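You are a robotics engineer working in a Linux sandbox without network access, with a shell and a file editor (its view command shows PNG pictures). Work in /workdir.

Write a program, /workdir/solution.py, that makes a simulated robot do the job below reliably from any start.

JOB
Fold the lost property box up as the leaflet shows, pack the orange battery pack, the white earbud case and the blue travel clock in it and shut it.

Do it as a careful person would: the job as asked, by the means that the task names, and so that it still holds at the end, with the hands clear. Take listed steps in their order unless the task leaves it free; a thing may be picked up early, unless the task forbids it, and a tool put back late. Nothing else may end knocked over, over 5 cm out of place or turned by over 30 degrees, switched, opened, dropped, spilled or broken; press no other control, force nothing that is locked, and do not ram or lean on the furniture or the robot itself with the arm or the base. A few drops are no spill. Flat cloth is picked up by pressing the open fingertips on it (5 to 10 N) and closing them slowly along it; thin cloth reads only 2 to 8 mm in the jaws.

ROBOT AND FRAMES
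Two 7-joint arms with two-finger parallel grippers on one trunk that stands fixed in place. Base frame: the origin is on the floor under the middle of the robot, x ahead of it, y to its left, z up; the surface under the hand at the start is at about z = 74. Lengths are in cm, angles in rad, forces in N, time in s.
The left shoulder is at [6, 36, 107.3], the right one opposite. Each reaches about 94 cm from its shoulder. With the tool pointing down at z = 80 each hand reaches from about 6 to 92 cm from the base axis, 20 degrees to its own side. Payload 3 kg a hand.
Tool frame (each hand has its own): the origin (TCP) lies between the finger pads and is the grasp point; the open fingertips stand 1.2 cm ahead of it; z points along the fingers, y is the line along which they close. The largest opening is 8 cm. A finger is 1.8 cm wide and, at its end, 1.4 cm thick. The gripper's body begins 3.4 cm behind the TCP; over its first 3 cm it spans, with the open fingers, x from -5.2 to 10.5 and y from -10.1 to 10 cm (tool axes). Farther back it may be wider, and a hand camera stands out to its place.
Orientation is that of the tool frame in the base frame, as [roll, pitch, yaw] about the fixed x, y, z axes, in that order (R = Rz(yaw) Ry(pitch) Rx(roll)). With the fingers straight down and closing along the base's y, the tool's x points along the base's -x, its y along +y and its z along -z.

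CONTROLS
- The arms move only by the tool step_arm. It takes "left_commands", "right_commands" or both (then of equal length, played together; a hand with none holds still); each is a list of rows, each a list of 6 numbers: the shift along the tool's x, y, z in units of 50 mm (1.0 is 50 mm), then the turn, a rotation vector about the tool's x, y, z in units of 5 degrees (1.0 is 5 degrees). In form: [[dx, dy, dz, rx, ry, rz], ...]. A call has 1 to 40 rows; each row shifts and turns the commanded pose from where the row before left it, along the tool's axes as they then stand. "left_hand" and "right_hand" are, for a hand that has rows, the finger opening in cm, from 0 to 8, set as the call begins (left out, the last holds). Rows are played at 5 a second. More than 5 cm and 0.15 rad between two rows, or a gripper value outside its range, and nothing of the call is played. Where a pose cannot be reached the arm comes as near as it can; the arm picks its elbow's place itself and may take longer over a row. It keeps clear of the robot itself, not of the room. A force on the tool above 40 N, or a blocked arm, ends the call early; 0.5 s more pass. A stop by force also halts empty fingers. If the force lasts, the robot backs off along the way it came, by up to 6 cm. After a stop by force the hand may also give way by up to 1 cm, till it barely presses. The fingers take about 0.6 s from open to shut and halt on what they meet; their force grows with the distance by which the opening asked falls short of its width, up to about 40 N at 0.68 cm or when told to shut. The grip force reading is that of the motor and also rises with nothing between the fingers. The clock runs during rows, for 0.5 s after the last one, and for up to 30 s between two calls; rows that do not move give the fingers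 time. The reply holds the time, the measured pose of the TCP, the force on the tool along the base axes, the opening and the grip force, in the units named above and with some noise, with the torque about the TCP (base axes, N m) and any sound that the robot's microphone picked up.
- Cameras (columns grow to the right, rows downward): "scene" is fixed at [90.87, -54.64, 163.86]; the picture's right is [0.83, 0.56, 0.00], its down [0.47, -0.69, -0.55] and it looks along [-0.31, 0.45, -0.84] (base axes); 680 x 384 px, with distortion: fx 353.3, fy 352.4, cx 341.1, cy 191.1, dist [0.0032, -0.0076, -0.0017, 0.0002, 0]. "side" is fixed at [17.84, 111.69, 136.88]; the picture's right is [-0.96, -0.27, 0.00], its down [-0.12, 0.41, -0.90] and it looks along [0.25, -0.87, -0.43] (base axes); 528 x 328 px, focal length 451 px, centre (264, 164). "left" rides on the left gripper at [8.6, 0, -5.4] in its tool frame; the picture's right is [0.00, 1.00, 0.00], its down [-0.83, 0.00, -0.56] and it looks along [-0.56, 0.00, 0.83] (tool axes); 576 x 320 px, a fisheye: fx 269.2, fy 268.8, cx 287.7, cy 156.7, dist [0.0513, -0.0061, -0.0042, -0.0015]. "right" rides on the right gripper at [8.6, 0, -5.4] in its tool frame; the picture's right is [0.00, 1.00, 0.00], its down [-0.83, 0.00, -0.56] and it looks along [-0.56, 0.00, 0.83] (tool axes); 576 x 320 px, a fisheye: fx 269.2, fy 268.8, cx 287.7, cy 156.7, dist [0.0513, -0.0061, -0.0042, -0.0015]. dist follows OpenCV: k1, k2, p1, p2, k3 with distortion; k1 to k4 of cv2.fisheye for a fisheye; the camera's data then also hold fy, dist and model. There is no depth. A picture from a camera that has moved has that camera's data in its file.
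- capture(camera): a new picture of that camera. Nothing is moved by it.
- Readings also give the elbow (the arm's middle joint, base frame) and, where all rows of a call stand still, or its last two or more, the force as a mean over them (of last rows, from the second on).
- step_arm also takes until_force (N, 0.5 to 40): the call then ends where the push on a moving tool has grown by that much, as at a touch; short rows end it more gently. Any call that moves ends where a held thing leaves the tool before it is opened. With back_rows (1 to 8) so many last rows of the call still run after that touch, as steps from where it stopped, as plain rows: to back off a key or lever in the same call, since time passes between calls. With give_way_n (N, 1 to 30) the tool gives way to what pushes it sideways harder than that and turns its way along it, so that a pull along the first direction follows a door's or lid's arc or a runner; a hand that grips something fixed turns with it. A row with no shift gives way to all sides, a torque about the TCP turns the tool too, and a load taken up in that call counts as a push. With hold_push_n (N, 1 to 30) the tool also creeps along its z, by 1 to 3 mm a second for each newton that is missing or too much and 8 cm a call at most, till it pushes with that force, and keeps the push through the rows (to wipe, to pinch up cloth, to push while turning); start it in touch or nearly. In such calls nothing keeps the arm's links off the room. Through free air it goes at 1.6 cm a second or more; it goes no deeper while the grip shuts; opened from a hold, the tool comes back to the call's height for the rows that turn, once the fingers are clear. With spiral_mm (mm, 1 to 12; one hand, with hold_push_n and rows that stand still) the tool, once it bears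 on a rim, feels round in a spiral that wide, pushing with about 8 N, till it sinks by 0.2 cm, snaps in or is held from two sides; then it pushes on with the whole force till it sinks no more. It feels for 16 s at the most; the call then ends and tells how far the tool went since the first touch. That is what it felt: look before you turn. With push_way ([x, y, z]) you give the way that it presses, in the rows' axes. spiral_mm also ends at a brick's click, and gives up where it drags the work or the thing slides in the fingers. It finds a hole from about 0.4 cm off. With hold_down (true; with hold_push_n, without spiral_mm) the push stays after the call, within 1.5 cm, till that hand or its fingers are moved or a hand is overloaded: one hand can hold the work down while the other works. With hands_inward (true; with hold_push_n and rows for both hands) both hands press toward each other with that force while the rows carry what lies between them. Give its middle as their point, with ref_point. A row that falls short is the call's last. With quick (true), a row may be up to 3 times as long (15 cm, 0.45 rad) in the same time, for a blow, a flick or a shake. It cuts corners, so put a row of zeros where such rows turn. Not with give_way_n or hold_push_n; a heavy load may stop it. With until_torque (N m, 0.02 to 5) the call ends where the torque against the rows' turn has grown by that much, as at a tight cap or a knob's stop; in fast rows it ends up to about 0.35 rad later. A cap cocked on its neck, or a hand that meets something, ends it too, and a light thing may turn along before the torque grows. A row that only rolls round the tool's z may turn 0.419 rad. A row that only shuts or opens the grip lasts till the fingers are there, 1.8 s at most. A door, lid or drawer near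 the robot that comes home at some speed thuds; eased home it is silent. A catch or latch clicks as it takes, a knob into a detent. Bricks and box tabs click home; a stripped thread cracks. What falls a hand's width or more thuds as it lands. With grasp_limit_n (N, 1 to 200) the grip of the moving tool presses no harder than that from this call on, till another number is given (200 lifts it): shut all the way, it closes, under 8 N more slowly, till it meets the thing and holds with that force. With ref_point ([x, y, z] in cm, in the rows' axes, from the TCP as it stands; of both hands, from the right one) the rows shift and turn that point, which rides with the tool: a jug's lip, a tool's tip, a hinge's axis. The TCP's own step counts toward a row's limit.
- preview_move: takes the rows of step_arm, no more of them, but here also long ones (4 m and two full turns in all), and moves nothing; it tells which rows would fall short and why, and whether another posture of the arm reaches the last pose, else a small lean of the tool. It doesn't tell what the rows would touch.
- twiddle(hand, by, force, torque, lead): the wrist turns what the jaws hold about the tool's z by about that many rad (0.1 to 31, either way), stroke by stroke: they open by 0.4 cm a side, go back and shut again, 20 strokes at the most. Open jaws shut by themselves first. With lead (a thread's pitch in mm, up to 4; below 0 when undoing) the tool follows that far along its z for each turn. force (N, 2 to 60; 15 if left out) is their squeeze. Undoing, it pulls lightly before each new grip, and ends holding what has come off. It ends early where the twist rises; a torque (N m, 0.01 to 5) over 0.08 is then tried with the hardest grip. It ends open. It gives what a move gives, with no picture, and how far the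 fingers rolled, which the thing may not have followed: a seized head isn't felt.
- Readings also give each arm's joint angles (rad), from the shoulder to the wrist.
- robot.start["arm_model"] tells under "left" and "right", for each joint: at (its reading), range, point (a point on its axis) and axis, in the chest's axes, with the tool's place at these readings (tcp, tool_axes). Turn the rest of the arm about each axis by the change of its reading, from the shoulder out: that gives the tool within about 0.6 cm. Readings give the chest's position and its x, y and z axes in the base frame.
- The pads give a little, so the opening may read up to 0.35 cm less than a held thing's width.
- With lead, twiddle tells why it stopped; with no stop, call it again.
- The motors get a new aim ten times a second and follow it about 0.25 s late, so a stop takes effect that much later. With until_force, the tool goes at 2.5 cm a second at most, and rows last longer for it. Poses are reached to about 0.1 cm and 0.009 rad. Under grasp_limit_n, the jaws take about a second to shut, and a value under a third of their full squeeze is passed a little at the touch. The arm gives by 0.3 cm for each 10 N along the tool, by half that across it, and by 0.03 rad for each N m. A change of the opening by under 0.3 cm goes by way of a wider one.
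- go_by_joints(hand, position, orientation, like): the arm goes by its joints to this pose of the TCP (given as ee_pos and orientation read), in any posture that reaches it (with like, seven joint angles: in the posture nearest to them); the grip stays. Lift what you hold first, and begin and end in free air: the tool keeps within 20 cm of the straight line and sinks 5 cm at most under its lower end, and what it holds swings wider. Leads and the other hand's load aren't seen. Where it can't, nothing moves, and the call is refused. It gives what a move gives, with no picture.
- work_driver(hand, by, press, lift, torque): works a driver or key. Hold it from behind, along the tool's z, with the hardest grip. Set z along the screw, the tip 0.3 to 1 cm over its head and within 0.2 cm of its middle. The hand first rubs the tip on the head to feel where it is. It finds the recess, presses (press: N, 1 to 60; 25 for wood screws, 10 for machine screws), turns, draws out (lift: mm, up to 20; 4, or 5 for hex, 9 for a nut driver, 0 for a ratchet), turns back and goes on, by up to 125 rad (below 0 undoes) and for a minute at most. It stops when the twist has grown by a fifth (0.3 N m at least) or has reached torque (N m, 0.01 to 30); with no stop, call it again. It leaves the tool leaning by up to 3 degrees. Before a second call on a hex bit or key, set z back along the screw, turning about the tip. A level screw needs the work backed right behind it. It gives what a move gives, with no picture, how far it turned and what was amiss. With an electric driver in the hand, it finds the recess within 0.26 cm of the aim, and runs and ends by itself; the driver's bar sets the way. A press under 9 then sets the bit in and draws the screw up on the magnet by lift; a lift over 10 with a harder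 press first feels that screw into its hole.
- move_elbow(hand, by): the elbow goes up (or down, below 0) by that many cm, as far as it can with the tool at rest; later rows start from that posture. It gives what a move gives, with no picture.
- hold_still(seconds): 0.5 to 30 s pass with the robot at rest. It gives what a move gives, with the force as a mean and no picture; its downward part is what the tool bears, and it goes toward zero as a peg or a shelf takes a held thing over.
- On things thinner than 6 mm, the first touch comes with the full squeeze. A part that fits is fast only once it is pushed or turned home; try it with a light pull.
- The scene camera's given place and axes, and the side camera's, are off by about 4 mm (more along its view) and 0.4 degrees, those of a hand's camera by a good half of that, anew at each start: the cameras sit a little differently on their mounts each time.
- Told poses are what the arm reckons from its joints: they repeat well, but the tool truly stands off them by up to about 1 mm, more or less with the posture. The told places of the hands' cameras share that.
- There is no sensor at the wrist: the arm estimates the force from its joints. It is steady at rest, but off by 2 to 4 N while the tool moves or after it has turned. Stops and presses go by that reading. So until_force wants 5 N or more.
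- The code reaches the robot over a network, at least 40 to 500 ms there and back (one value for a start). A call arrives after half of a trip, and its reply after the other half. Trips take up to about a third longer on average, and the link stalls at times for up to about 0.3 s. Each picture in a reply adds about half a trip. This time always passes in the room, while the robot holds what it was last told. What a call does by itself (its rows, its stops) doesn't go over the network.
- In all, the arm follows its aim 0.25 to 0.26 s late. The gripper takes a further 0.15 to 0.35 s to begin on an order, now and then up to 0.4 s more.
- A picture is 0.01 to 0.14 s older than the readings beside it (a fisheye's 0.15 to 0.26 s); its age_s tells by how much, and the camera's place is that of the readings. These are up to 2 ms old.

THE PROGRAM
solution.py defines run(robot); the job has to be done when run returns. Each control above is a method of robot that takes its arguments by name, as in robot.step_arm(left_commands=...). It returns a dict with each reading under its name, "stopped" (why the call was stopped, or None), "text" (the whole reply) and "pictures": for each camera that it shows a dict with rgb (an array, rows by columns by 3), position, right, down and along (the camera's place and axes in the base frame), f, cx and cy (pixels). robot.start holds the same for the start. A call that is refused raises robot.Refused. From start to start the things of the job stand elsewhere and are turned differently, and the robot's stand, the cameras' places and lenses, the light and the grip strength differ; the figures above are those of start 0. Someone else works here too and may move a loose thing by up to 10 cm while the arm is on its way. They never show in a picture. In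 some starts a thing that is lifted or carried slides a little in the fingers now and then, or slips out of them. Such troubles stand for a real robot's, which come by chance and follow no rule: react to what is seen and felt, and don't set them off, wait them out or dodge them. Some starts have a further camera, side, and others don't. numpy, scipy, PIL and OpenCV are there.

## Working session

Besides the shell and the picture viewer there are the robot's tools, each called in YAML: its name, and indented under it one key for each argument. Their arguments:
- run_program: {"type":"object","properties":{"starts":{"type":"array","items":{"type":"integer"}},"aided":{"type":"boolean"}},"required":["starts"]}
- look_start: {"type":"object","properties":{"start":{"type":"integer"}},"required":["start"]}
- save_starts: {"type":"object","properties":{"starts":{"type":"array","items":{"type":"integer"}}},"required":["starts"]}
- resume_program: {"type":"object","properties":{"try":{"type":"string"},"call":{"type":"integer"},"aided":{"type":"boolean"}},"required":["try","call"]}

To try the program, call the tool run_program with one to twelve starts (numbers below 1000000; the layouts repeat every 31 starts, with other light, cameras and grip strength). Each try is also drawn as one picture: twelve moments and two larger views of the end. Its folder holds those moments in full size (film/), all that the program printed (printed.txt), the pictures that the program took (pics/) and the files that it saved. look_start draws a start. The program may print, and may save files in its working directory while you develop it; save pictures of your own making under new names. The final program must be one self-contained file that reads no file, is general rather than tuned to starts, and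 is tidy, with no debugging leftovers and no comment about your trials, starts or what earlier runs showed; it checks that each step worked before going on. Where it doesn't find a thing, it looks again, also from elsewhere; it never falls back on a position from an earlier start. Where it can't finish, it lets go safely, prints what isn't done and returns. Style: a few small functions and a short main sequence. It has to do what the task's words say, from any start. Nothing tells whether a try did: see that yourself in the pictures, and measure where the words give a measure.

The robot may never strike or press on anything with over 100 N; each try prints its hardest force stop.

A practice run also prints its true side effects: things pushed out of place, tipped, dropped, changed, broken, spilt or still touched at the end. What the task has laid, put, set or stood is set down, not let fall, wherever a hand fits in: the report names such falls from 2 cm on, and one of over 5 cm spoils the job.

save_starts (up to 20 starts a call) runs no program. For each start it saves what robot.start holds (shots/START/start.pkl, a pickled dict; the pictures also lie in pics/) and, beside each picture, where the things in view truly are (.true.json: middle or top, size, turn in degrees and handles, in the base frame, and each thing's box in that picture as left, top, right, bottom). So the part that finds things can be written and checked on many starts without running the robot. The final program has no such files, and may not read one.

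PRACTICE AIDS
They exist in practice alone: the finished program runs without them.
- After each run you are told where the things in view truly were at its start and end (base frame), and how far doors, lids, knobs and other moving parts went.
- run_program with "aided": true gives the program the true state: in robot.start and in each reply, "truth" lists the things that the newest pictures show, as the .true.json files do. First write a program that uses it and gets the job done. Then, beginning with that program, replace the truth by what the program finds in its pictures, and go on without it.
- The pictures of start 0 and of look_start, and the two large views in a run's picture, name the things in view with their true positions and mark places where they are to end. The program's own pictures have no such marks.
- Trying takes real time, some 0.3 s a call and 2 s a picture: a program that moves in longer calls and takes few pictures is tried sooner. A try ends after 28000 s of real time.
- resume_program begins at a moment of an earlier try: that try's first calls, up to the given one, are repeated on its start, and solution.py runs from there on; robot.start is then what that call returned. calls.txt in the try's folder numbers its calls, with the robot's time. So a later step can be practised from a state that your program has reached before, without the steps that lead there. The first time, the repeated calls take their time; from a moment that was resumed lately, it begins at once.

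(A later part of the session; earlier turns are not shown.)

View /workdir/runs/073_start236/film.png

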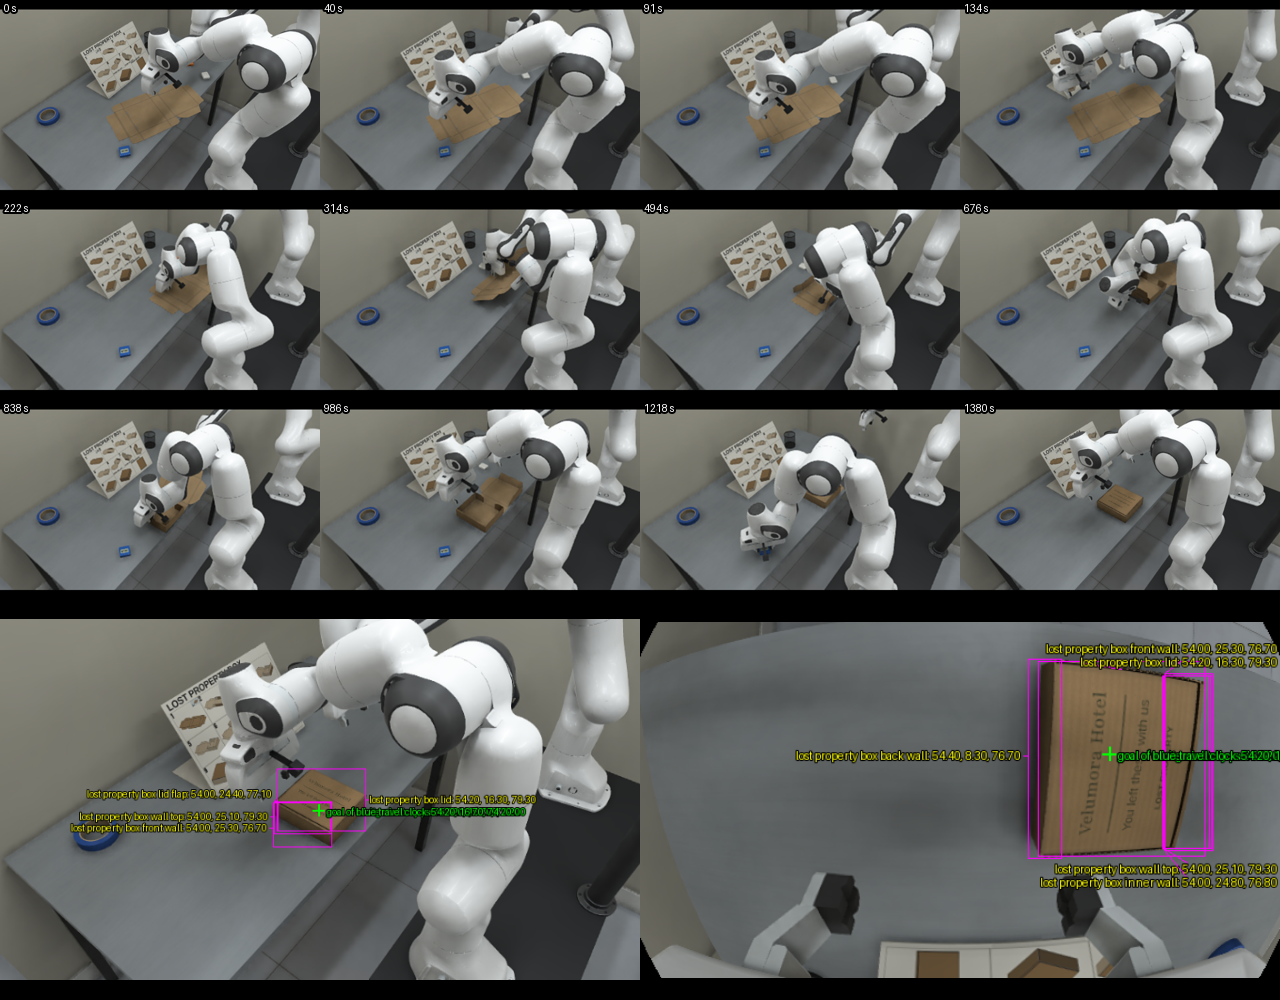

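View /workdir/runs/073_start186/film.png

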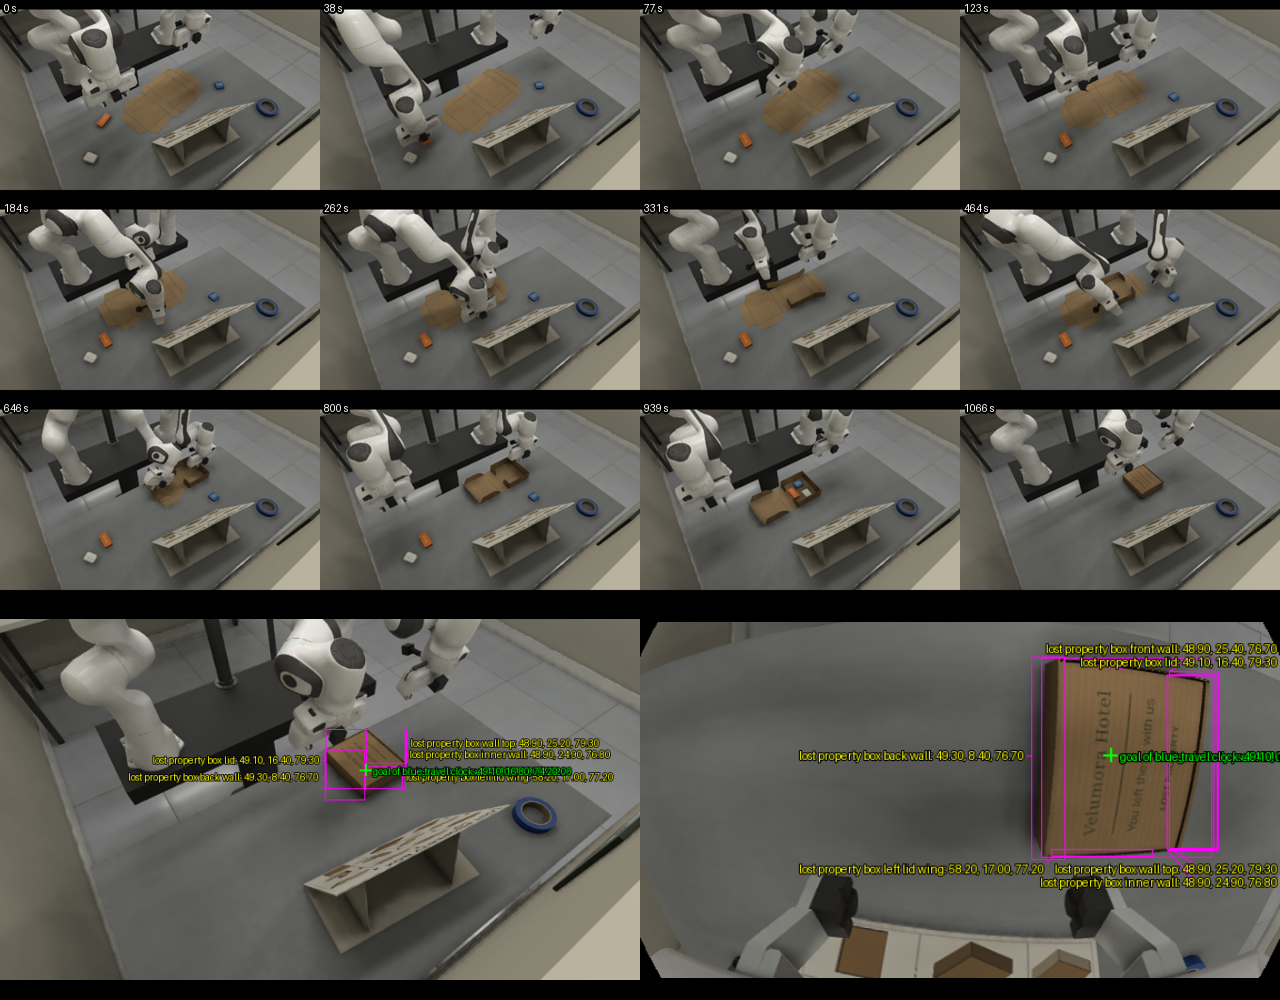

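```bash
cd /workdir
grep -n "go_by_joints" runs/073_start186/calls.txt; grep -c . runs/073_start186/calls.txt; ls runs/073_start186/film runs/073_start186/pics | head -40
```

```text
58:58 107.8 s go_by_joints
126:126 248.4 s go_by_joints
253:253 538.8 s go_by_joints
254:254 541.0 s go_by_joints
288:288 626.5 s go_by_joints
325:325 715.0 s go_by_joints
485:485 1041.9 s go_by_joints
496
runs/073_start186/film:
00_0s.png
01_38s.png
02_77s.png
03_123s.png
04_184s.png
05_262s.png
06_331s.png
07_464s.png
08_646s.png
09_800s.png
10_939s.png
11_1066s.png

runs/073_start186/pics:
000_left.json
000_left.png
000_right.json
000_right.png
000_scene.json
000_scene.png
000_side.json
000_side.png
004_left.json
004_left.png
007_right.json
007_right.png
011_left.json
011_left.png
014_right.json
014_right.png
020_right.json
020_right.png
039_left.json
039_left.png
056_left.json
056_left.png
058_right.json
058_right.png
070_left.json
```

run_program:
  starts: [249,250,251,252,253,254,274]
  aided: false

```text
start 249: the program ran to its end; ended at 1089 s after 506 calls; force stops 0; side effects: none; picture: runs/074_start249/film.png
truly, at the start (base frame, cm): lost property box middle [68.5, 1.4, 74.1], turned 172.0 degrees; orange battery pack middle [60.3, -35.3, 75.1], turned 73.0 degrees; lost property box inside top [68.5, 1.3, 74.2], turned 172.0 degrees; white earbud case middle [75.1, -40.8, 75.1], turned 144.0 degrees; blue travel clock middle [61.1, 40.8, 74.9], turned 138.0 degrees; lost property box right lid wing middle [54.2, -19.0, 74.1], turned to 0.0 degrees (shut 90.0, open 0.0); lost property box lid flap middle [64.0, -30.4, 74.1], turned to -0.0 degrees (shut 90.0, open 0.0); lost property box lid middle [65.5, -20.2, 74.1], turned to -0.0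 degrees (shut 90.0, open 0.0); lost property box right back ear middle [54.9, -7.8, 74.1], turned to 0.0 degrees (shut 90.0, open 0.0); lost property box right front ear middle [58.0, 14.1, 74.1], turned to 0.0 degrees (shut 90.0, open 0.0); lost property box inner wall middle [70.9, 17.9, 74.1], turned to -0.0 degrees (shut 90.0, open 0.0); lost property box wall top middle [70.5, 15.2, 74.1], turned to -0.0 degrees (shut 90.0, open 0.0); lost property box front wall middle [70.1, 12.4, 74.1], turned to -0.0 degrees (shut 90.0, open 0.0); lost property box back wall middle [67.0, -9.6, 74.1], turned to -0.0 degrees (shut 90.0, open 0.0); lost property box left lid wing middle [76.6, -22.1, 74.1], turned to 0.0 degrees (shut 90.0, open 0.0); lost property box right side middle [56.4, 3.1, 74.1], turned to 0.0 degrees (shut 90.0, open 0.0)
truly, at the end (base frame, cm): lost property box middle [63.8, 17.1, 74.1], turned -179.0 degrees; orange battery pack middle [63.9, 12.0, 75.2], turned 1.0 degrees; lost property box inside top [63.8, 17.0, 74.2], turned -179.0 degrees; white earbud case middle [68.3, 18.8, 75.3], turned -178.0 degrees; blue travel clock middle [59.2, 19.0, 75.1], turned -176.0 degrees; lost property box wall top middle [63.6, 25.4, 79.3], turned to 85.6 degrees (shut 90.0, open 0.0); lost property box front wall middle [63.6, 25.6, 76.7], turned to 89.5 degrees (shut 90.0, open 0.0); lost property box lid flap middle [63.7, 24.7, 77.0], turned to 87.3 degrees (shut 90.0, open 0.0); lost property box back wall middle [63.9, 8.5, 76.7], turned to 87.7 degrees (shut 90.0, open 0.0); lost property box inner wall middle [63.6, 25.1, 76.8], turned to 93.6 degrees (shut 90.0, open 0.0); lost property box left front ear middle [70.3, 25.5, 76.7], turned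 to 89.6 degrees (shut 90.0, open 0.0); lost property box left back ear middle [70.7, 9.0, 76.6], turned to 89.5 degrees (shut 90.0, open 0.0); lost property box right front ear middle [57.0, 25.2, 76.7], turned to 89.6 degrees (shut 90.0, open 0.0); lost property box right back ear middle [57.1, 8.8, 76.7], turned to 89.5 degrees (shut 90.0, open 0.0); lost property box lid middle [63.8, 16.6, 79.3], turned to 92.6 degrees (shut 90.0, open 0.0); lost property box left lid wing middle [72.9, 17.1, 77.2], turned to 93.8 degrees (shut 90.0, open 0.0)
truly, parts that move: lost property box right lid wing turns from 90 (shut) to 0 (open) degrees: 0 at the start, 0 to 155.2 on the way, 90.9 at the end; lost property box lid flap turns from 90 (shut) to 0 (open) degrees: -0 at the start, -0 to 119.4 on the way, 87.3 at the end; lost property box lid turns from 90 (shut) to 0 (open) degrees: -0 at the start, -1.7 to 92.6 on the way, 92.6 at the end; lost property box right back ear turns from 90 (shut) to 0 (open) degrees: 0 at the start, -54.8 to 157.6 on the way, 89.5 at the end; lost property box right front ear turns from 90 (shut) to 0 (open) degrees: 0 at the start, -48.2 to 139.5 on the way, 89.6 at the end; lost property box inner wall turns from 90 (shut) to 0 (open) degrees: -0 at the start, -0 to 105.7 on the way, 93.6 at the end; lost property box wall top turns from 90 (shut) to 0 (open) degrees: -0 at the start, -0 to 99.5 on the way, 85.6 at the end; lost property box front wall turns from 90 (shut) to 0 (open) degrees: -0 at the start, -0.7 to 90.7 on the way, 89.5 at the end
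pack the white earbud case: stopped in row 8 (right hand): the held thing left the tool; the commanded pose is now the measured one
The box is folded, packed and shut.

start 250: the program ran to its end; ended at 1163 s after 523 calls; force stops 0; side effects: none; picture: runs/074_start250/film.png
truly, at the start (base frame, cm): lost property box middle [64.1, 16.0, 74.1], turned 162.0 degrees; orange battery pack middle [56.6, -33.9, 75.0], turned -115.0 degrees; lost property box inside top [64.1, 15.9, 74.2], turned 162.0 degrees; white earbud case middle [85.7, -32.0, 75.1], turned -90.0 degrees; blue travel clock middle [69.1, 43.4, 74.9], turned 88.0 degrees; lost property box lid flap middle [54.4, -14.6, 74.1], turned to 0.0 degrees (shut 90.0, open 0.0); lost property box right front ear middle [55.9, 30.3, 74.1], turned to -0.0 degrees (shut 90.0, open 0.0); lost property box lid middle [57.5, -4.8, 74.1], turned to 0.0 degrees (shut 90.0, open 0.0); lost property box right side middle [52.5, 19.7, 74.1], turned to 0.0 degrees (shut 90.0, open 0.0); lost property box front wall middle [67.4, 26.5, 74.1], turned to -0.0 degrees (shut 90.0, open 0.0); lost property box right lid wing middle [46.6, -1.7, 74.1], turned to 0.0 degrees (shut 90.0, open 0.0); lost property box wall top middle [68.3, 29.3, 74.1], turned to -0.0 degrees (shut 90.0, open 0.0); lost property box inner wall middle [69.1, 31.9, 74.1], turned to -0.0 degrees (shut 90.0, open 0.0); lost property box left lid wing middle [68.2, -8.5, 74.1], turned to 0.0 degrees (shut 90.0, open 0.0); lost property box right back ear middle [49.2, 9.2, 74.1], turned to 0.0 degrees (shut 90.0, open 0.0); lost property box back wall middle [60.8, 5.4, 74.1], turned to -0.0 degrees (shut 90.0,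 open 0.0)
truly, at the end (base frame, cm): lost property box middle [58.5, 17.1, 74.1], turned -179.0 degrees; orange battery pack middle [58.7, 12.0, 75.2], turned -179.0 degrees; lost property box inside top [58.5, 16.9, 74.2], turned -179.0 degrees; white earbud case middle [62.9, 18.8, 75.3], turned 1.0 degrees; blue travel clock middle [53.9, 18.7, 75.1], turned 90.0 degrees; lost property box wall top middle [58.3, 25.3, 79.3], turned to 85.9 degrees (shut 90.0, open 0.0); lost property box back wall middle [58.6, 8.5, 76.7], turned to 87.8 degrees (shut 90.0, open 0.0); lost property box front wall middle [58.3, 25.5, 76.7], turned to 89.5 degrees (shut 90.0, open 0.0); lost property box lid flap middle [58.3, 24.7, 76.9], turned to 87.1 degrees (shut 90.0, open 0.0); lost property box inner wall middle [58.3, 25.0, 76.8], turned to 93.3 degrees (shut 90.0, open 0.0); lost property box left front ear middle [65.0, 25.4, 76.7], turned to 89.6 degrees (shut 90.0, open 0.0); lost property box left back ear middle [65.4, 8.9, 76.7], turned to 89.5 degrees (shut 90.0, open 0.0); lost property box right front ear middle [51.6, 25.2, 76.7], turned to 89.6 degrees (shut 90.0, open 0.0); lost property box right back ear middle [51.8, 8.7, 76.7], turned to 89.6 degrees (shut 90.0, open 0.0); lost property box lid middle [58.5, 16.5, 79.2], turned to 92.8 degrees (shut 90.0, open 0.0); lost property box left lid wing middle [67.6, 17.0, 77.2], turned to 94.1 degrees (shut 90.0, open 0.0)
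truly, parts that move: lost property box lid flap turns from 90 (shut) to 0 (open) degrees: 0 at the start, -0.3 to 120.9 on the way, 87.1 at the end; lost property box right front ear turns from 90 (shut) to 0 (open) degrees: -0 at the start, -46.5 to 140.4 on the way, 89.6 at the end; lost property box lid turns from 90 (shut) to 0 (open) degrees: 0 at the start, -1.3 to 92.8 on the way, 92.8 at the end; lost property box right side turns from 90 (shut) to 0 (open) degrees: 0 at the start, 0 to 155.4 on the way, 89.3 at the end; lost property box front wall turns from 90 (shut) to 0 (open) degrees: -0 at the start, -0 to 90.6 on the way, 89.5 at the end; lost property box right lid wing turns from 90 (shut) to 0 (open) degrees: 0 at the start, 0 to 157.2 on the way, 92.1 at the end; lost property box wall top turns from 90 (shut) to 0 (open) degrees: -0 at the start, -0 to 99.6 on the way, 85.9 at the end; lost property box inner wall turns from 90 (shut) to 0 (open) degrees: -0 at the start, -0 to 107.4 on the way, 93.3 at the end
moving the orange battery pack aside: the orange battery pack is not gripped where it was seen
The box is folded, packed and shut.

start 251: the program ran to its end; ended at 1048 s after 469 calls; force stops 1, the hardest at 41 N; side effects: none; picture: runs/074_start251/film.png
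truly, at the start (base frame, cm): lost property box middle [58.8, 19.8, 74.1], turned -174.0 degrees; orange battery pack middle [68.2, -28.0, 75.0], turned 176.0 degrees; lost property box inside top [58.8, 19.7, 74.2], turned -174.0 degrees; white earbud case middle [47.7, -23.9, 75.1], turned 12.0 degrees; blue travel clock middle [64.1, 47.9, 74.9], turned -63.0 degrees; lost property box inner wall middle [57.0, 36.4, 74.1], turned to -0.0 degrees (shut 90.0, open 0.0); lost property box wall top middle [57.3, 33.7, 74.1], turned to -0.0 degrees (shut 90.0, open 0.0); lost property box front wall middle [57.6, 30.9, 74.1], turned to -0.0 degrees (shut 90.0, open 0.0); lost property box lid flap middle [62.4, -12.0, 74.1], turned to 0.0 degrees (shut 90.0, open 0.0); lost property box left front ear middle [69.7, 32.3, 74.1], turned to -0.0 degrees (shut 90.0, open 0.0); lost property box right front ear middle [45.5, 29.6, 74.1], turned to -0.0 degrees (shut 90.0, open 0.0); lost property box lid middle [61.2, -1.8, 74.1], turned to 0.0 degrees (shut 90.0, open 0.0); lost property box right lid wing middle [50.0, -3.4, 74.1], turned to 0.0 degrees (shut 90.0, open 0.0); lost property box left side middle [71.0, 21.2, 74.1], turned to 0.0 degrees (shut 90.0, open 0.0); lost property box right side middle [46.7, 18.5, 74.1], turned to 0.0 degrees (shut 90.0, open 0.0); lost property box left lid wing middle [72.5, -0.9, 74.1], turned to 0.0 degrees (shut 90.0, open 0.0)
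truly, at the end (base frame, cm): lost property box middle [49.2, 17.2, 74.1], turned -179.0 degrees; orange battery pack middle [49.3, 12.0, 75.2], turned 178.0 degrees; lost property box inside top [49.2, 17.0, 74.2], turned -179.0 degrees; white earbud case middle [53.6, 18.8, 75.3], turned 1.0 degrees; blue travel clock middle [44.5, 19.0, 75.1], turned -89.0 degrees; lost property box wall top middle [49.1, 25.4, 79.3], turned to 87.7 degrees (shut 90.0, open 0.0); lost property box front wall middle [49.1, 25.6, 76.7], turned to 89.5 degrees (shut 90.0, open 0.0); lost property box back wall middle [49.3, 8.6, 76.7], turned to 87.7 degrees (shut 90.0, open 0.0); lost property box lid flap middle [49.1, 24.8, 77.1], turned to 87.4 degrees (shut 90.0, open 0.0); lost property box inner wall middle [49.1, 25.1, 76.8], turned to 91.5 degrees (shut 90.0, open 0.0); lost property box left front ear middle [55.8, 25.5, 76.6], turned to 89.6 degrees (shut 90.0, open 0.0); lost property box left back ear middle [56.1, 9.0, 76.6], turned to 89.5 degrees (shut 90.0, open 0.0); lost property box right front ear middle [42.4, 25.3, 76.7], turned to 89.6 degrees (shut 90.0, open 0.0); lost property box right back ear middle [42.5, 8.8, 76.7], turned to 89.5 degrees (shut 90.0, open 0.0); lost property box lid middle [49.2, 16.6, 79.3], turned to 92.4 degrees (shut 90.0, open 0.0); lost property box left lid wing middle [58.3, 17.1, 77.2], turned to 94.1 degrees (shut 90.0, open 0.0)
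truly, parts that move: lost property box inner wall turns from 90 (shut) to 0 (open) degrees: -0 at the start, -0 to 98.5 on the way, 91.5 at the end; lost property box wall top turns from 90 (shut) to 0 (open) degrees: -0 at the start, -0 to 99.5 on the way, 87.7 at the end; lost property box front wall turns from 90 (shut) to 0 (open) degrees: -0 at the start, -0 to 90.6 on the way, 89.5 at the end; lost property box lid flap turns from 90 (shut) to 0 (open) degrees: 0 at the start, 0 to 126.8 on the way, 87.4 at the end; lost property box left front ear turns from 90 (shut) to 0 (open) degrees: -0 at the start, -52.4 to 142.9 on the way, 89.6 at the end; lost property box right front ear turns from 90 (shut) to 0 (open) degrees: -0 at the start, -51.4 to 141.3 on the way, 89.6 at the end; lost property box lid turns from 90 (shut) to 0 (open) degrees: 0 at the start, -2.2 to 92.4 on the way, 92.4 at the end; lost property box right lid wing turns from 90 (shut) to 0 (open) degrees: 0 at the start, 0 to 158.9 on the way, 93 at the end
pressing the tabs home: stopped in row 30 (left hand): the force on the tool passed its limit at 41 N (the readings are from after the stop); the commanded pose is now the measured one
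The box is folded, packed and shut.

start 252: the program ran to its end; ended at 1303 s after 516 calls; force stops 1, the hardest at 40 N; side effects: none; picture: runs/074_start252/film.png
truly, at the start (base frame, cm): lost property box middle [65.6, -3.8, 74.1], turned -171.0 degrees; orange battery pack middle [78.1, -29.5, 75.2], turned 101.0 degrees; lost property box inside top [65.7, -3.9, 74.2], turned -171.0 degrees; white earbud case middle [55.1, -33.8, 75.2], turned -54.0 degrees; blue travel clock middle [61.8, 34.0, 74.9], turned -132.0 degrees; lost property box right lid wing middle [57.9, -27.4, 74.1], turned to -0.0 degrees (shut 90.0, open 0.0); lost property box right back ear middle [55.3, -16.5, 74.1], turned to 0.0 degrees (shut 90.0, open 0.0); lost property box lid middle [69.0, -25.3, 74.1], turned to -0.0 degrees (shut 90.0, open 0.0); lost property box lid flap middle [70.7, -35.5, 74.1], turned to 0.0 degrees (shut 90.0, open 0.0); lost property box back wall middle [67.4, -14.7, 74.1], turned to -0.0 degrees (shut 90.0, open 0.0); lost property box inner wall middle [63.0, 12.7, 74.1], turned to -0.0 degrees (shut 90.0, open 0.0); lost property box wall top middle [63.5, 10.0, 74.1], turned to -0.0 degrees (shut 90.0, open 0.0); lost property box front wall middle [63.9, 7.2, 74.1], turned to -0.0 degrees (shut 90.0, open 0.0); lost property box left front ear middle [75.9, 9.1, 74.1], turned to 0.0 degrees (shut 90.0, open 0.0); lost property box right side middle [53.6, -5.7, 74.1], turned to -0.0 degrees (shut 90.0, open 0.0); lost property box left side middle [77.7, -1.9, 74.1], turned to 0.0 degrees (shut 90.0, open 0.0)
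truly, at the end (base frame, cm): lost property box middle [59.0, 16.8, 74.1], turned -178.0 degrees; orange battery pack middle [59.2, 12.2, 75.2], turned -176.0 degrees; lost property box inside top [59.0, 16.7, 74.2], turned -178.0 degrees; white earbud case middle [63.4, 18.9, 75.3], turned 2.0 degrees; blue travel clock middle [54.3, 18.8, 75.1], turned -88.0 degrees; lost property box wall top middle [58.7, 25.1, 79.3], turned to 84.9 degrees (shut 90.0, open 0.0); lost property box front wall middle [58.7, 25.3, 76.7], turned to 89.5 degrees (shut 90.0, open 0.0); lost property box back wall middle [59.3, 8.3, 76.7], turned to 87.7 degrees (shut 90.0, open 0.0); lost property box lid flap middle [58.7, 24.4, 77.0], turned to 87.2 degrees (shut 90.0, open 0.0); lost property box inner wall middle [58.7, 24.8, 76.8], turned to 94.3 degrees (shut 90.0, open 0.0); lost property box left front ear middle [65.4, 25.3, 76.7], turned to 89.6 degrees (shut 90.0, open 0.0); lost property box left back ear middle [66.1, 8.8, 76.7], turned to 89.5 degrees (shut 90.0, open 0.0); lost property box right front ear middle [52.0, 24.8, 76.7], turned to 89.6 degrees (shut 90.0, open 0.0); lost property box right back ear middle [52.4, 8.4, 76.7], turned to 89.6 degrees (shut 90.0, open 0.0); lost property box lid middle [59.0, 16.3, 79.2], turned to 92.7 degrees (shut 90.0, open 0.0); lost property box left lid wing middle [68.0, 16.9, 77.2], turned to 94.8 degrees (shut 90.0, open 0.0)
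truly, parts that move: lost property box right lid wing turns from 90 (shut) to 0 (open) degrees: -0 at the start, -0 to 163 on the way, 95.7 at the end; lost property box right back ear turns from 90 (shut) to 0 (open) degrees: 0 at the start, -57 to 157.6 on the way, 89.6 at the end; lost property box lid turns from 90 (shut) to 0 (open) degrees: -0 at the start, -0.7 to 92.7 on the way, 92.7 at the end; lost property box lid flap turns from 90 (shut) to 0 (open) degrees: 0 at the start, -0.8 to 119.2 on the way, 87.2 at the end; lost property box back wall turns from 90 (shut) to 0 (open) degrees: -0 at the start, -0.9 to 90.5 on the way, 87.7 at the end; lost property box inner wall turns from 90 (shut) to 0 (open) degrees: -0 at the start, -0 to 109.1 on the way, 94.3 at the end; lost property box wall top turns from 90 (shut) to 0 (open) degrees: -0 at the start, -0 to 99.7 on the way, 84.9 at the end; lost property box front wall turns from 90 (shut) to 0 (open) degrees: -0 at the start, -0 to 90.6 on the way, 89.5 at the end
fold the near wing up: stopped in row 3 (left hand): the force on the tool passed its limit at 40 N (the readings are from after the stop); the commanded pose is now the measured one
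The box is folded, packed and shut.

start 253: the program ran to its end; ended at 1066 s after 484 calls; force stops 0; side effects: none; picture: runs/074_start253/film.png
truly, at the start (base frame, cm): lost property box middle [59.8, 7.4, 74.1], turned -165.0 degrees; orange battery pack middle [62.5, -32.7, 75.0], turned -149.0 degrees; lost property box inside top [59.8, 7.3, 74.2], turned -165.0 degrees; white earbud case middle [53.3, -27.5, 75.1], turned -90.0 degrees; blue travel clock middle [70.3, 37.9, 74.9], turned 2.0 degrees; lost property box right front ear middle [45.1, 15.0, 74.1], turned to -0.0 degrees (shut 90.0, open 0.0); lost property box inner wall middle [55.4, 23.5, 74.1], turned to -0.0 degrees (shut 90.0, open 0.0); lost property box wall top middle [56.1, 20.8, 74.1], turned to -0.0 degrees (shut 90.0, open 0.0); lost property box lid flap middle [68.2, -23.5, 74.1], turned to 0.0 degrees (shut 90.0, open 0.0); lost property box front wall middle [56.8, 18.1, 74.1], turned to -0.0 degrees (shut 90.0, open 0.0); lost property box right lid wing middle [54.7, -16.9, 74.1], turned to 0.0 degrees (shut 90.0, open 0.0); lost property box right side middle [48.0, 4.2, 74.1], turned to 0.0 degrees (shut 90.0, open 0.0); lost property box lid middle [65.5, -13.6, 74.1], turned to 0.0 degrees (shut 90.0, open 0.0); lost property box left front ear middle [68.6, 21.4, 74.1], turned to -0.0 degrees (shut 90.0, open 0.0); lost property box right back ear middle [50.9, -6.4, 74.1], turned to 0.0 degrees (shut 90.0, open 0.0); lost property box left lid wing middle [76.5, -11.0, 74.1], turned to 0.0 degrees (shut 90.0, open 0.0)
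truly, at the end (base frame, cm): lost property box middle [58.7, 16.9, 74.1], turned -180.0 degrees; orange battery pack middle [58.9, 11.9, 75.2], turned 180.0 degrees; lost property box inside top [58.7, 16.8, 74.2], turned -180.0 degrees; white earbud case middle [63.2, 18.5, 75.3], turned 0.0 degrees; blue travel clock middle [54.1, 18.6, 75.1], turned 1.0 degrees; lost property box wall top middle [58.7, 25.2, 79.3], turned to 86.4 degrees (shut 90.0, open 0.0); lost property box lid flap middle [58.7, 24.6, 77.2], turned to 87.9 degrees (shut 90.0, open 0.0); lost property box front wall middle [58.7, 25.4, 76.7], turned to 89.5 degrees (shut 90.0, open 0.0); lost property box back wall middle [58.8, 8.4, 76.7], turned to 87.7 degrees (shut 90.0, open 0.0); lost property box inner wall middle [58.7, 24.9, 76.8], turned to 92.8 degrees (shut 90.0, open 0.0); lost property box left front ear middle [65.3, 25.2, 76.7], turned to 89.6 degrees (shut 90.0, open 0.0); lost property box left back ear middle [65.6, 8.7, 76.7], turned to 89.7 degrees (shut 90.0, open 0.0); lost property box right front ear middle [52.0, 25.1, 76.7], turned to 89.6 degrees (shut 90.0, open 0.0); lost property box right back ear middle [51.9, 8.7, 76.7], turned to 89.8 degrees (shut 90.0, open 0.0); lost property box lid middle [58.7, 16.4, 79.3], turned to 91.9 degrees (shut 90.0, open 0.0); lost property box left lid wing middle [67.8, 16.8, 77.3], turned to 94.5 degrees (shut 90.0, open 0.0)
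truly, parts that move: lost property box right front ear turns from 90 (shut) to 0 (open) degrees: -0 at the start, -46 to 141 on the way, 89.6 at the end; lost property box inner wall turns from 90 (shut) to 0 (open) degrees: -0 at the start, -0 to 105 on the way, 92.8 at the end; lost property box wall top turns from 90 (shut) to 0 (open) degrees: -0 at the start, -0 to 101.5 on the way, 86.4 at the end; lost property box lid flap turns from 90 (shut) to 0 (open) degrees: 0 at the start, -0.2 to 119.8 on the way, 87.9 at the end; lost property box front wall turns from 90 (shut) to 0 (open) degrees: -0 at the start, -0 to 90.6 on the way, 89.5 at the end; lost property box right lid wing turns from 90 (shut) to 0 (open) degrees: 0 at the start, 0 to 158.7 on the way, 92.9 at the end; lost property box right side turns from 90 (shut) to 0 (open) degrees: 0 at the start, 0 to 155.5 on the way, 90 at the end; lost property box lid turns from 90 (shut) to 0 (open) degrees: 0 at the start, -0.5 to 91.9 on the way, 91.9 at the end
The box is folded, packed and shut.

start 254: the program ran to its end; ended at 1164 s after 480 calls; force stops 0; side effects: none; picture: runs/074_start254/film.png
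truly, at the start (base frame, cm): lost property box middle [65.6, -2.9, 74.1], turned 178.0 degrees; orange battery pack middle [66.9, -49.6, 75.0], turned -17.0 degrees; lost property box inside top [65.6, -3.1, 74.2], turned 178.0 degrees; white earbud case middle [71.8, -37.5, 75.3], turned 125.0 degrees; blue travel clock middle [62.4, 25.5, 74.9], turned -118.0 degrees; lost property box inner wall middle [66.3, 13.8, 74.1], turned to -0.0 degrees (shut 90.0, open 0.0); lost property box wall top middle [66.1, 11.0, 74.1], turned to -0.0 degrees (shut 90.0, open 0.0); lost property box front wall middle [66.0, 8.1, 74.1], turned to -0.0 degrees (shut 90.0, open 0.0); lost property box right front ear middle [53.9, 8.7, 74.1], turned to -0.0 degrees (shut 90.0, open 0.0); lost property box left front ear middle [78.2, 7.7, 74.1], turned to -0.0 degrees (shut 90.0, open 0.0); lost property box right side middle [53.4, -2.4, 74.1], turned to -0.0 degrees (shut 90.0, open 0.0); lost property box left side middle [77.8, -3.4, 74.1], turned to 0.0 degrees (shut 90.0, open 0.0); lost property box right lid wing middle [53.4, -24.6, 74.1], turned to 0.0 degrees (shut 90.0, open 0.0); box leaflet middle [94.8, 0.6, 87.3], turned -96.0 degrees; lost property box lid flap middle [64.3, -35.0, 74.1], turned to -0.0 degrees (shut 90.0, open 0.0); lost property box back wall middle [65.1, -14.0, 74.1], turned to -0.0 degrees (shut 90.0, open 0.0)
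truly, at the end (base frame, cm): lost property box middle [58.7, 16.9, 74.1], turned -179.0 degrees; orange battery pack middle [58.8, 12.2, 75.2], turned 1.0 degrees; lost property box inside top [58.7, 16.8, 74.2], turned -179.0 degrees; white earbud case middle [63.3, 18.9, 75.3], turned -178.0 degrees; blue travel clock middle [54.0, 19.0, 75.1], turned -88.0 degrees; lost property box wall top middle [58.5, 25.1, 79.3], turned to 86.1 degrees (shut 90.0, open 0.0); lost property box front wall middle [58.5, 25.4, 76.7], turned to 89.5 degrees (shut 90.0, open 0.0); lost property box back wall middle [58.9, 8.3, 76.7], turned to 87.7 degrees (shut 90.0, open 0.0); lost property box lid flap middle [58.5, 24.5, 77.0], turned to 87.3 degrees (shut 90.0, open 0.0); lost property box inner wall middle [58.5, 24.9, 76.8], turned to 93.1 degrees (shut 90.0, open 0.0); lost property box left front ear middle [65.2, 25.3, 76.7], turned to 89.6 degrees (shut 90.0, open 0.0); lost property box left back ear middle [65.7, 8.8, 76.7], turned to 89.5 degrees (shut 90.0, open 0.0); lost property box right front ear middle [51.9, 25.0, 76.7], turned to 89.6 degrees (shut 90.0, open 0.0); lost property box right back ear middle [52.1, 8.5, 76.7], turned to 89.5 degrees (shut 90.0, open 0.0); lost property box lid middle [58.7, 16.3, 79.3], turned to 92.6 degrees (shut 90.0, open 0.0); lost property box left lid wing middle [67.8, 16.9, 77.2], turned to 94.4 degrees (shut 90.0, open 0.0)
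truly, parts that move: lost property box inner wall turns from 90 (shut) to 0 (open) degrees: -0 at the start, -0 to 105.3 on the way, 93.1 at the end; lost property box wall top turns from 90 (shut) to 0 (open) degrees: -0 at the start, -0 to 99.7 on the way, 86.1 at the end; lost property box front wall turns from 90 (shut) to 0 (open) degrees: -0 at the start, -0 to 90.6 on the way, 89.5 at the end; lost property box right front ear turns from 90 (shut) to 0 (open) degrees: -0 at the start, -43.7 to 141.3 on the way, 89.6 at the end; lost property box left front ear turns from 90 (shut) to 0 (open) degrees: -0 at the start, -48.3 to 142.4 on the way, 89.6 at the end; lost property box right side turns from 90 (shut) to 0 (open) degrees: -0 at the start, -0 to 155 on the way, 90 at the end; lost property box left side turns from 90 (shut) to 0 (open) degrees: 0 at the start, -0.1 to 154.8 on the way, 90.1 at the end; lost property box right lid wing turns from 90 (shut) to 0 (open) degrees: 0 at the start, 0 to 155.7 on the way, 91.4 at the end
The box is folded, packed and shut.

start 274: the program ran to its end; ended at 1034 s after 477 calls; force stops 0; side effects: none; picture: runs/074_start274/film.png
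truly, at the start (base frame, cm): lost property box middle [65.4, -13.2, 74.1], turned 22.0 degrees; orange battery pack middle [85.8, -37.2, 75.0], turned -130.0 degrees; lost property box inside top [65.4, -13.1, 74.2], turned 22.0 degrees; white earbud case middle [81.8, -48.7, 75.1], turned -31.0 degrees; blue travel clock middle [51.5, 25.2, 74.9], turned 57.0 degrees; lost property box left front ear middle [58.4, -28.2, 74.1], turned to -0.0 degrees (shut 90.0, open 0.0); lost property box right lid wing middle [67.4, 11.6, 74.1], turned to 0.0 degrees (shut 90.0, open 0.0); lost property box lid middle [57.1, 6.9, 74.1], turned to 0.0 degrees (shut 90.0, open 0.0); lost property box lid flap middle [53.2, 16.4, 74.1], turned to 0.0 degrees (shut 90.0, open 0.0); lost property box inner wall middle [71.8, -28.6, 74.1], turned to -0.0 degrees (shut 90.0, open 0.0); lost property box wall top middle [70.7, -26.1, 74.1], turned to -0.0 degrees (shut 90.0, open 0.0); lost property box left side middle [54.1, -17.9, 74.1], turned to 0.0 degrees (shut 90.0, open 0.0); lost property box right back ear middle [72.5, 1.6, 74.1], turned to 0.0 degrees (shut 90.0, open 0.0); lost property box front wall middle [69.6, -23.4, 74.1], turned to -0.0 degrees (shut 90.0, open 0.0); lost property box back wall middle [61.2, -3.0, 74.1], turned to -0.0 degrees (shut 90.0, open 0.0); lost property box left lid wing middle [46.5, 2.9, 74.1], turned to 0.0 degrees (shut 90.0, open 0.0)
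truly, at the end (base frame, cm): lost property box middle [59.2, -17.1, 74.1], turned -1.0 degrees; orange battery pack middle [59.1, -11.8, 75.2], turned 180.0 degrees; lost property box inside top [59.2, -17.0, 74.2], turned -1.0 degrees; white earbud case middle [63.6, -18.7, 75.3], turned 0.0 degrees; blue travel clock middle [54.7, -18.8, 75.1], turned 90.0 degrees; lost property box wall top middle [59.1, -25.3, 79.3], turned to 84.9 degrees (shut 90.0, open 0.0); lost property box front wall middle [59.1, -25.6, 76.7], turned to 89.5 degrees (shut 90.0, open 0.0); lost property box back wall middle [59.3, -8.5, 76.7], turned to 87.7 degrees (shut 90.0, open 0.0); lost property box lid flap middle [59.1, -24.7, 77.0], turned to 87.1 degrees (shut 90.0, open 0.0); lost property box inner wall middle [59.1, -25.1, 76.8], turned to 94.3 degrees (shut 90.0, open 0.0); lost property box right front ear middle [65.8, -25.4, 76.7], turned to 89.6 degrees (shut 90.0, open 0.0); lost property box right back ear middle [66.1, -8.9, 76.7], turned to 89.5 degrees (shut 90.0, open 0.0); lost property box left front ear middle [52.5, -25.3, 76.7], turned to 89.6 degrees (shut 90.0, open 0.0); lost property box left back ear middle [52.5, -8.8, 76.7], turned to 89.5 degrees (shut 90.0, open 0.0); lost property box lid middle [59.2, -16.5, 79.2], turned to 92.7 degrees (shut 90.0, open 0.0); lost property box right lid wing middle [68.3, -17.0, 77.2], turned to 93.3 degrees (shut 90.0, open 0.0)
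truly, parts that move: lost property box left front ear turns from 90 (shut) to 0 (open) degrees: -0 at the start, -55.2 to 141 on the way, 89.6 at the end; lost property box right lid wing turns from 90 (shut) to 0 (open) degrees: 0 at the start, -0.1 to 159.5 on the way, 93.3 at the end; lost property box lid turns from 90 (shut) to 0 (open) degrees: 0 at the start, -1.3 to 92.8 on the way, 92.7 at the end; lost property box lid flap turns from 90 (shut) to 0 (open) degrees: 0 at the start, 0 to 121.3 on the way, 87.1 at the end; lost property box inner wall turns from 90 (shut) to 0 (open) degrees: -0 at the start, -0 to 105.6 on the way, 94.3 at the end; lost property box wall top turns from 90 (shut) to 0 (open) degrees: -0 at the start, -0 to 99.5 on the way, 84.9 at the end; lost property box left side turns from 90 (shut) to 0 (open) degrees: 0 at the start, 0 to 157.5 on the way, 90.1 at the end; lost property box right back ear turns from 90 (shut) to 0 (open) degrees: 0 at the start, -33.8 to 158.5 on the way, 89.5 at the end
The box is folded, packed and shut.
```

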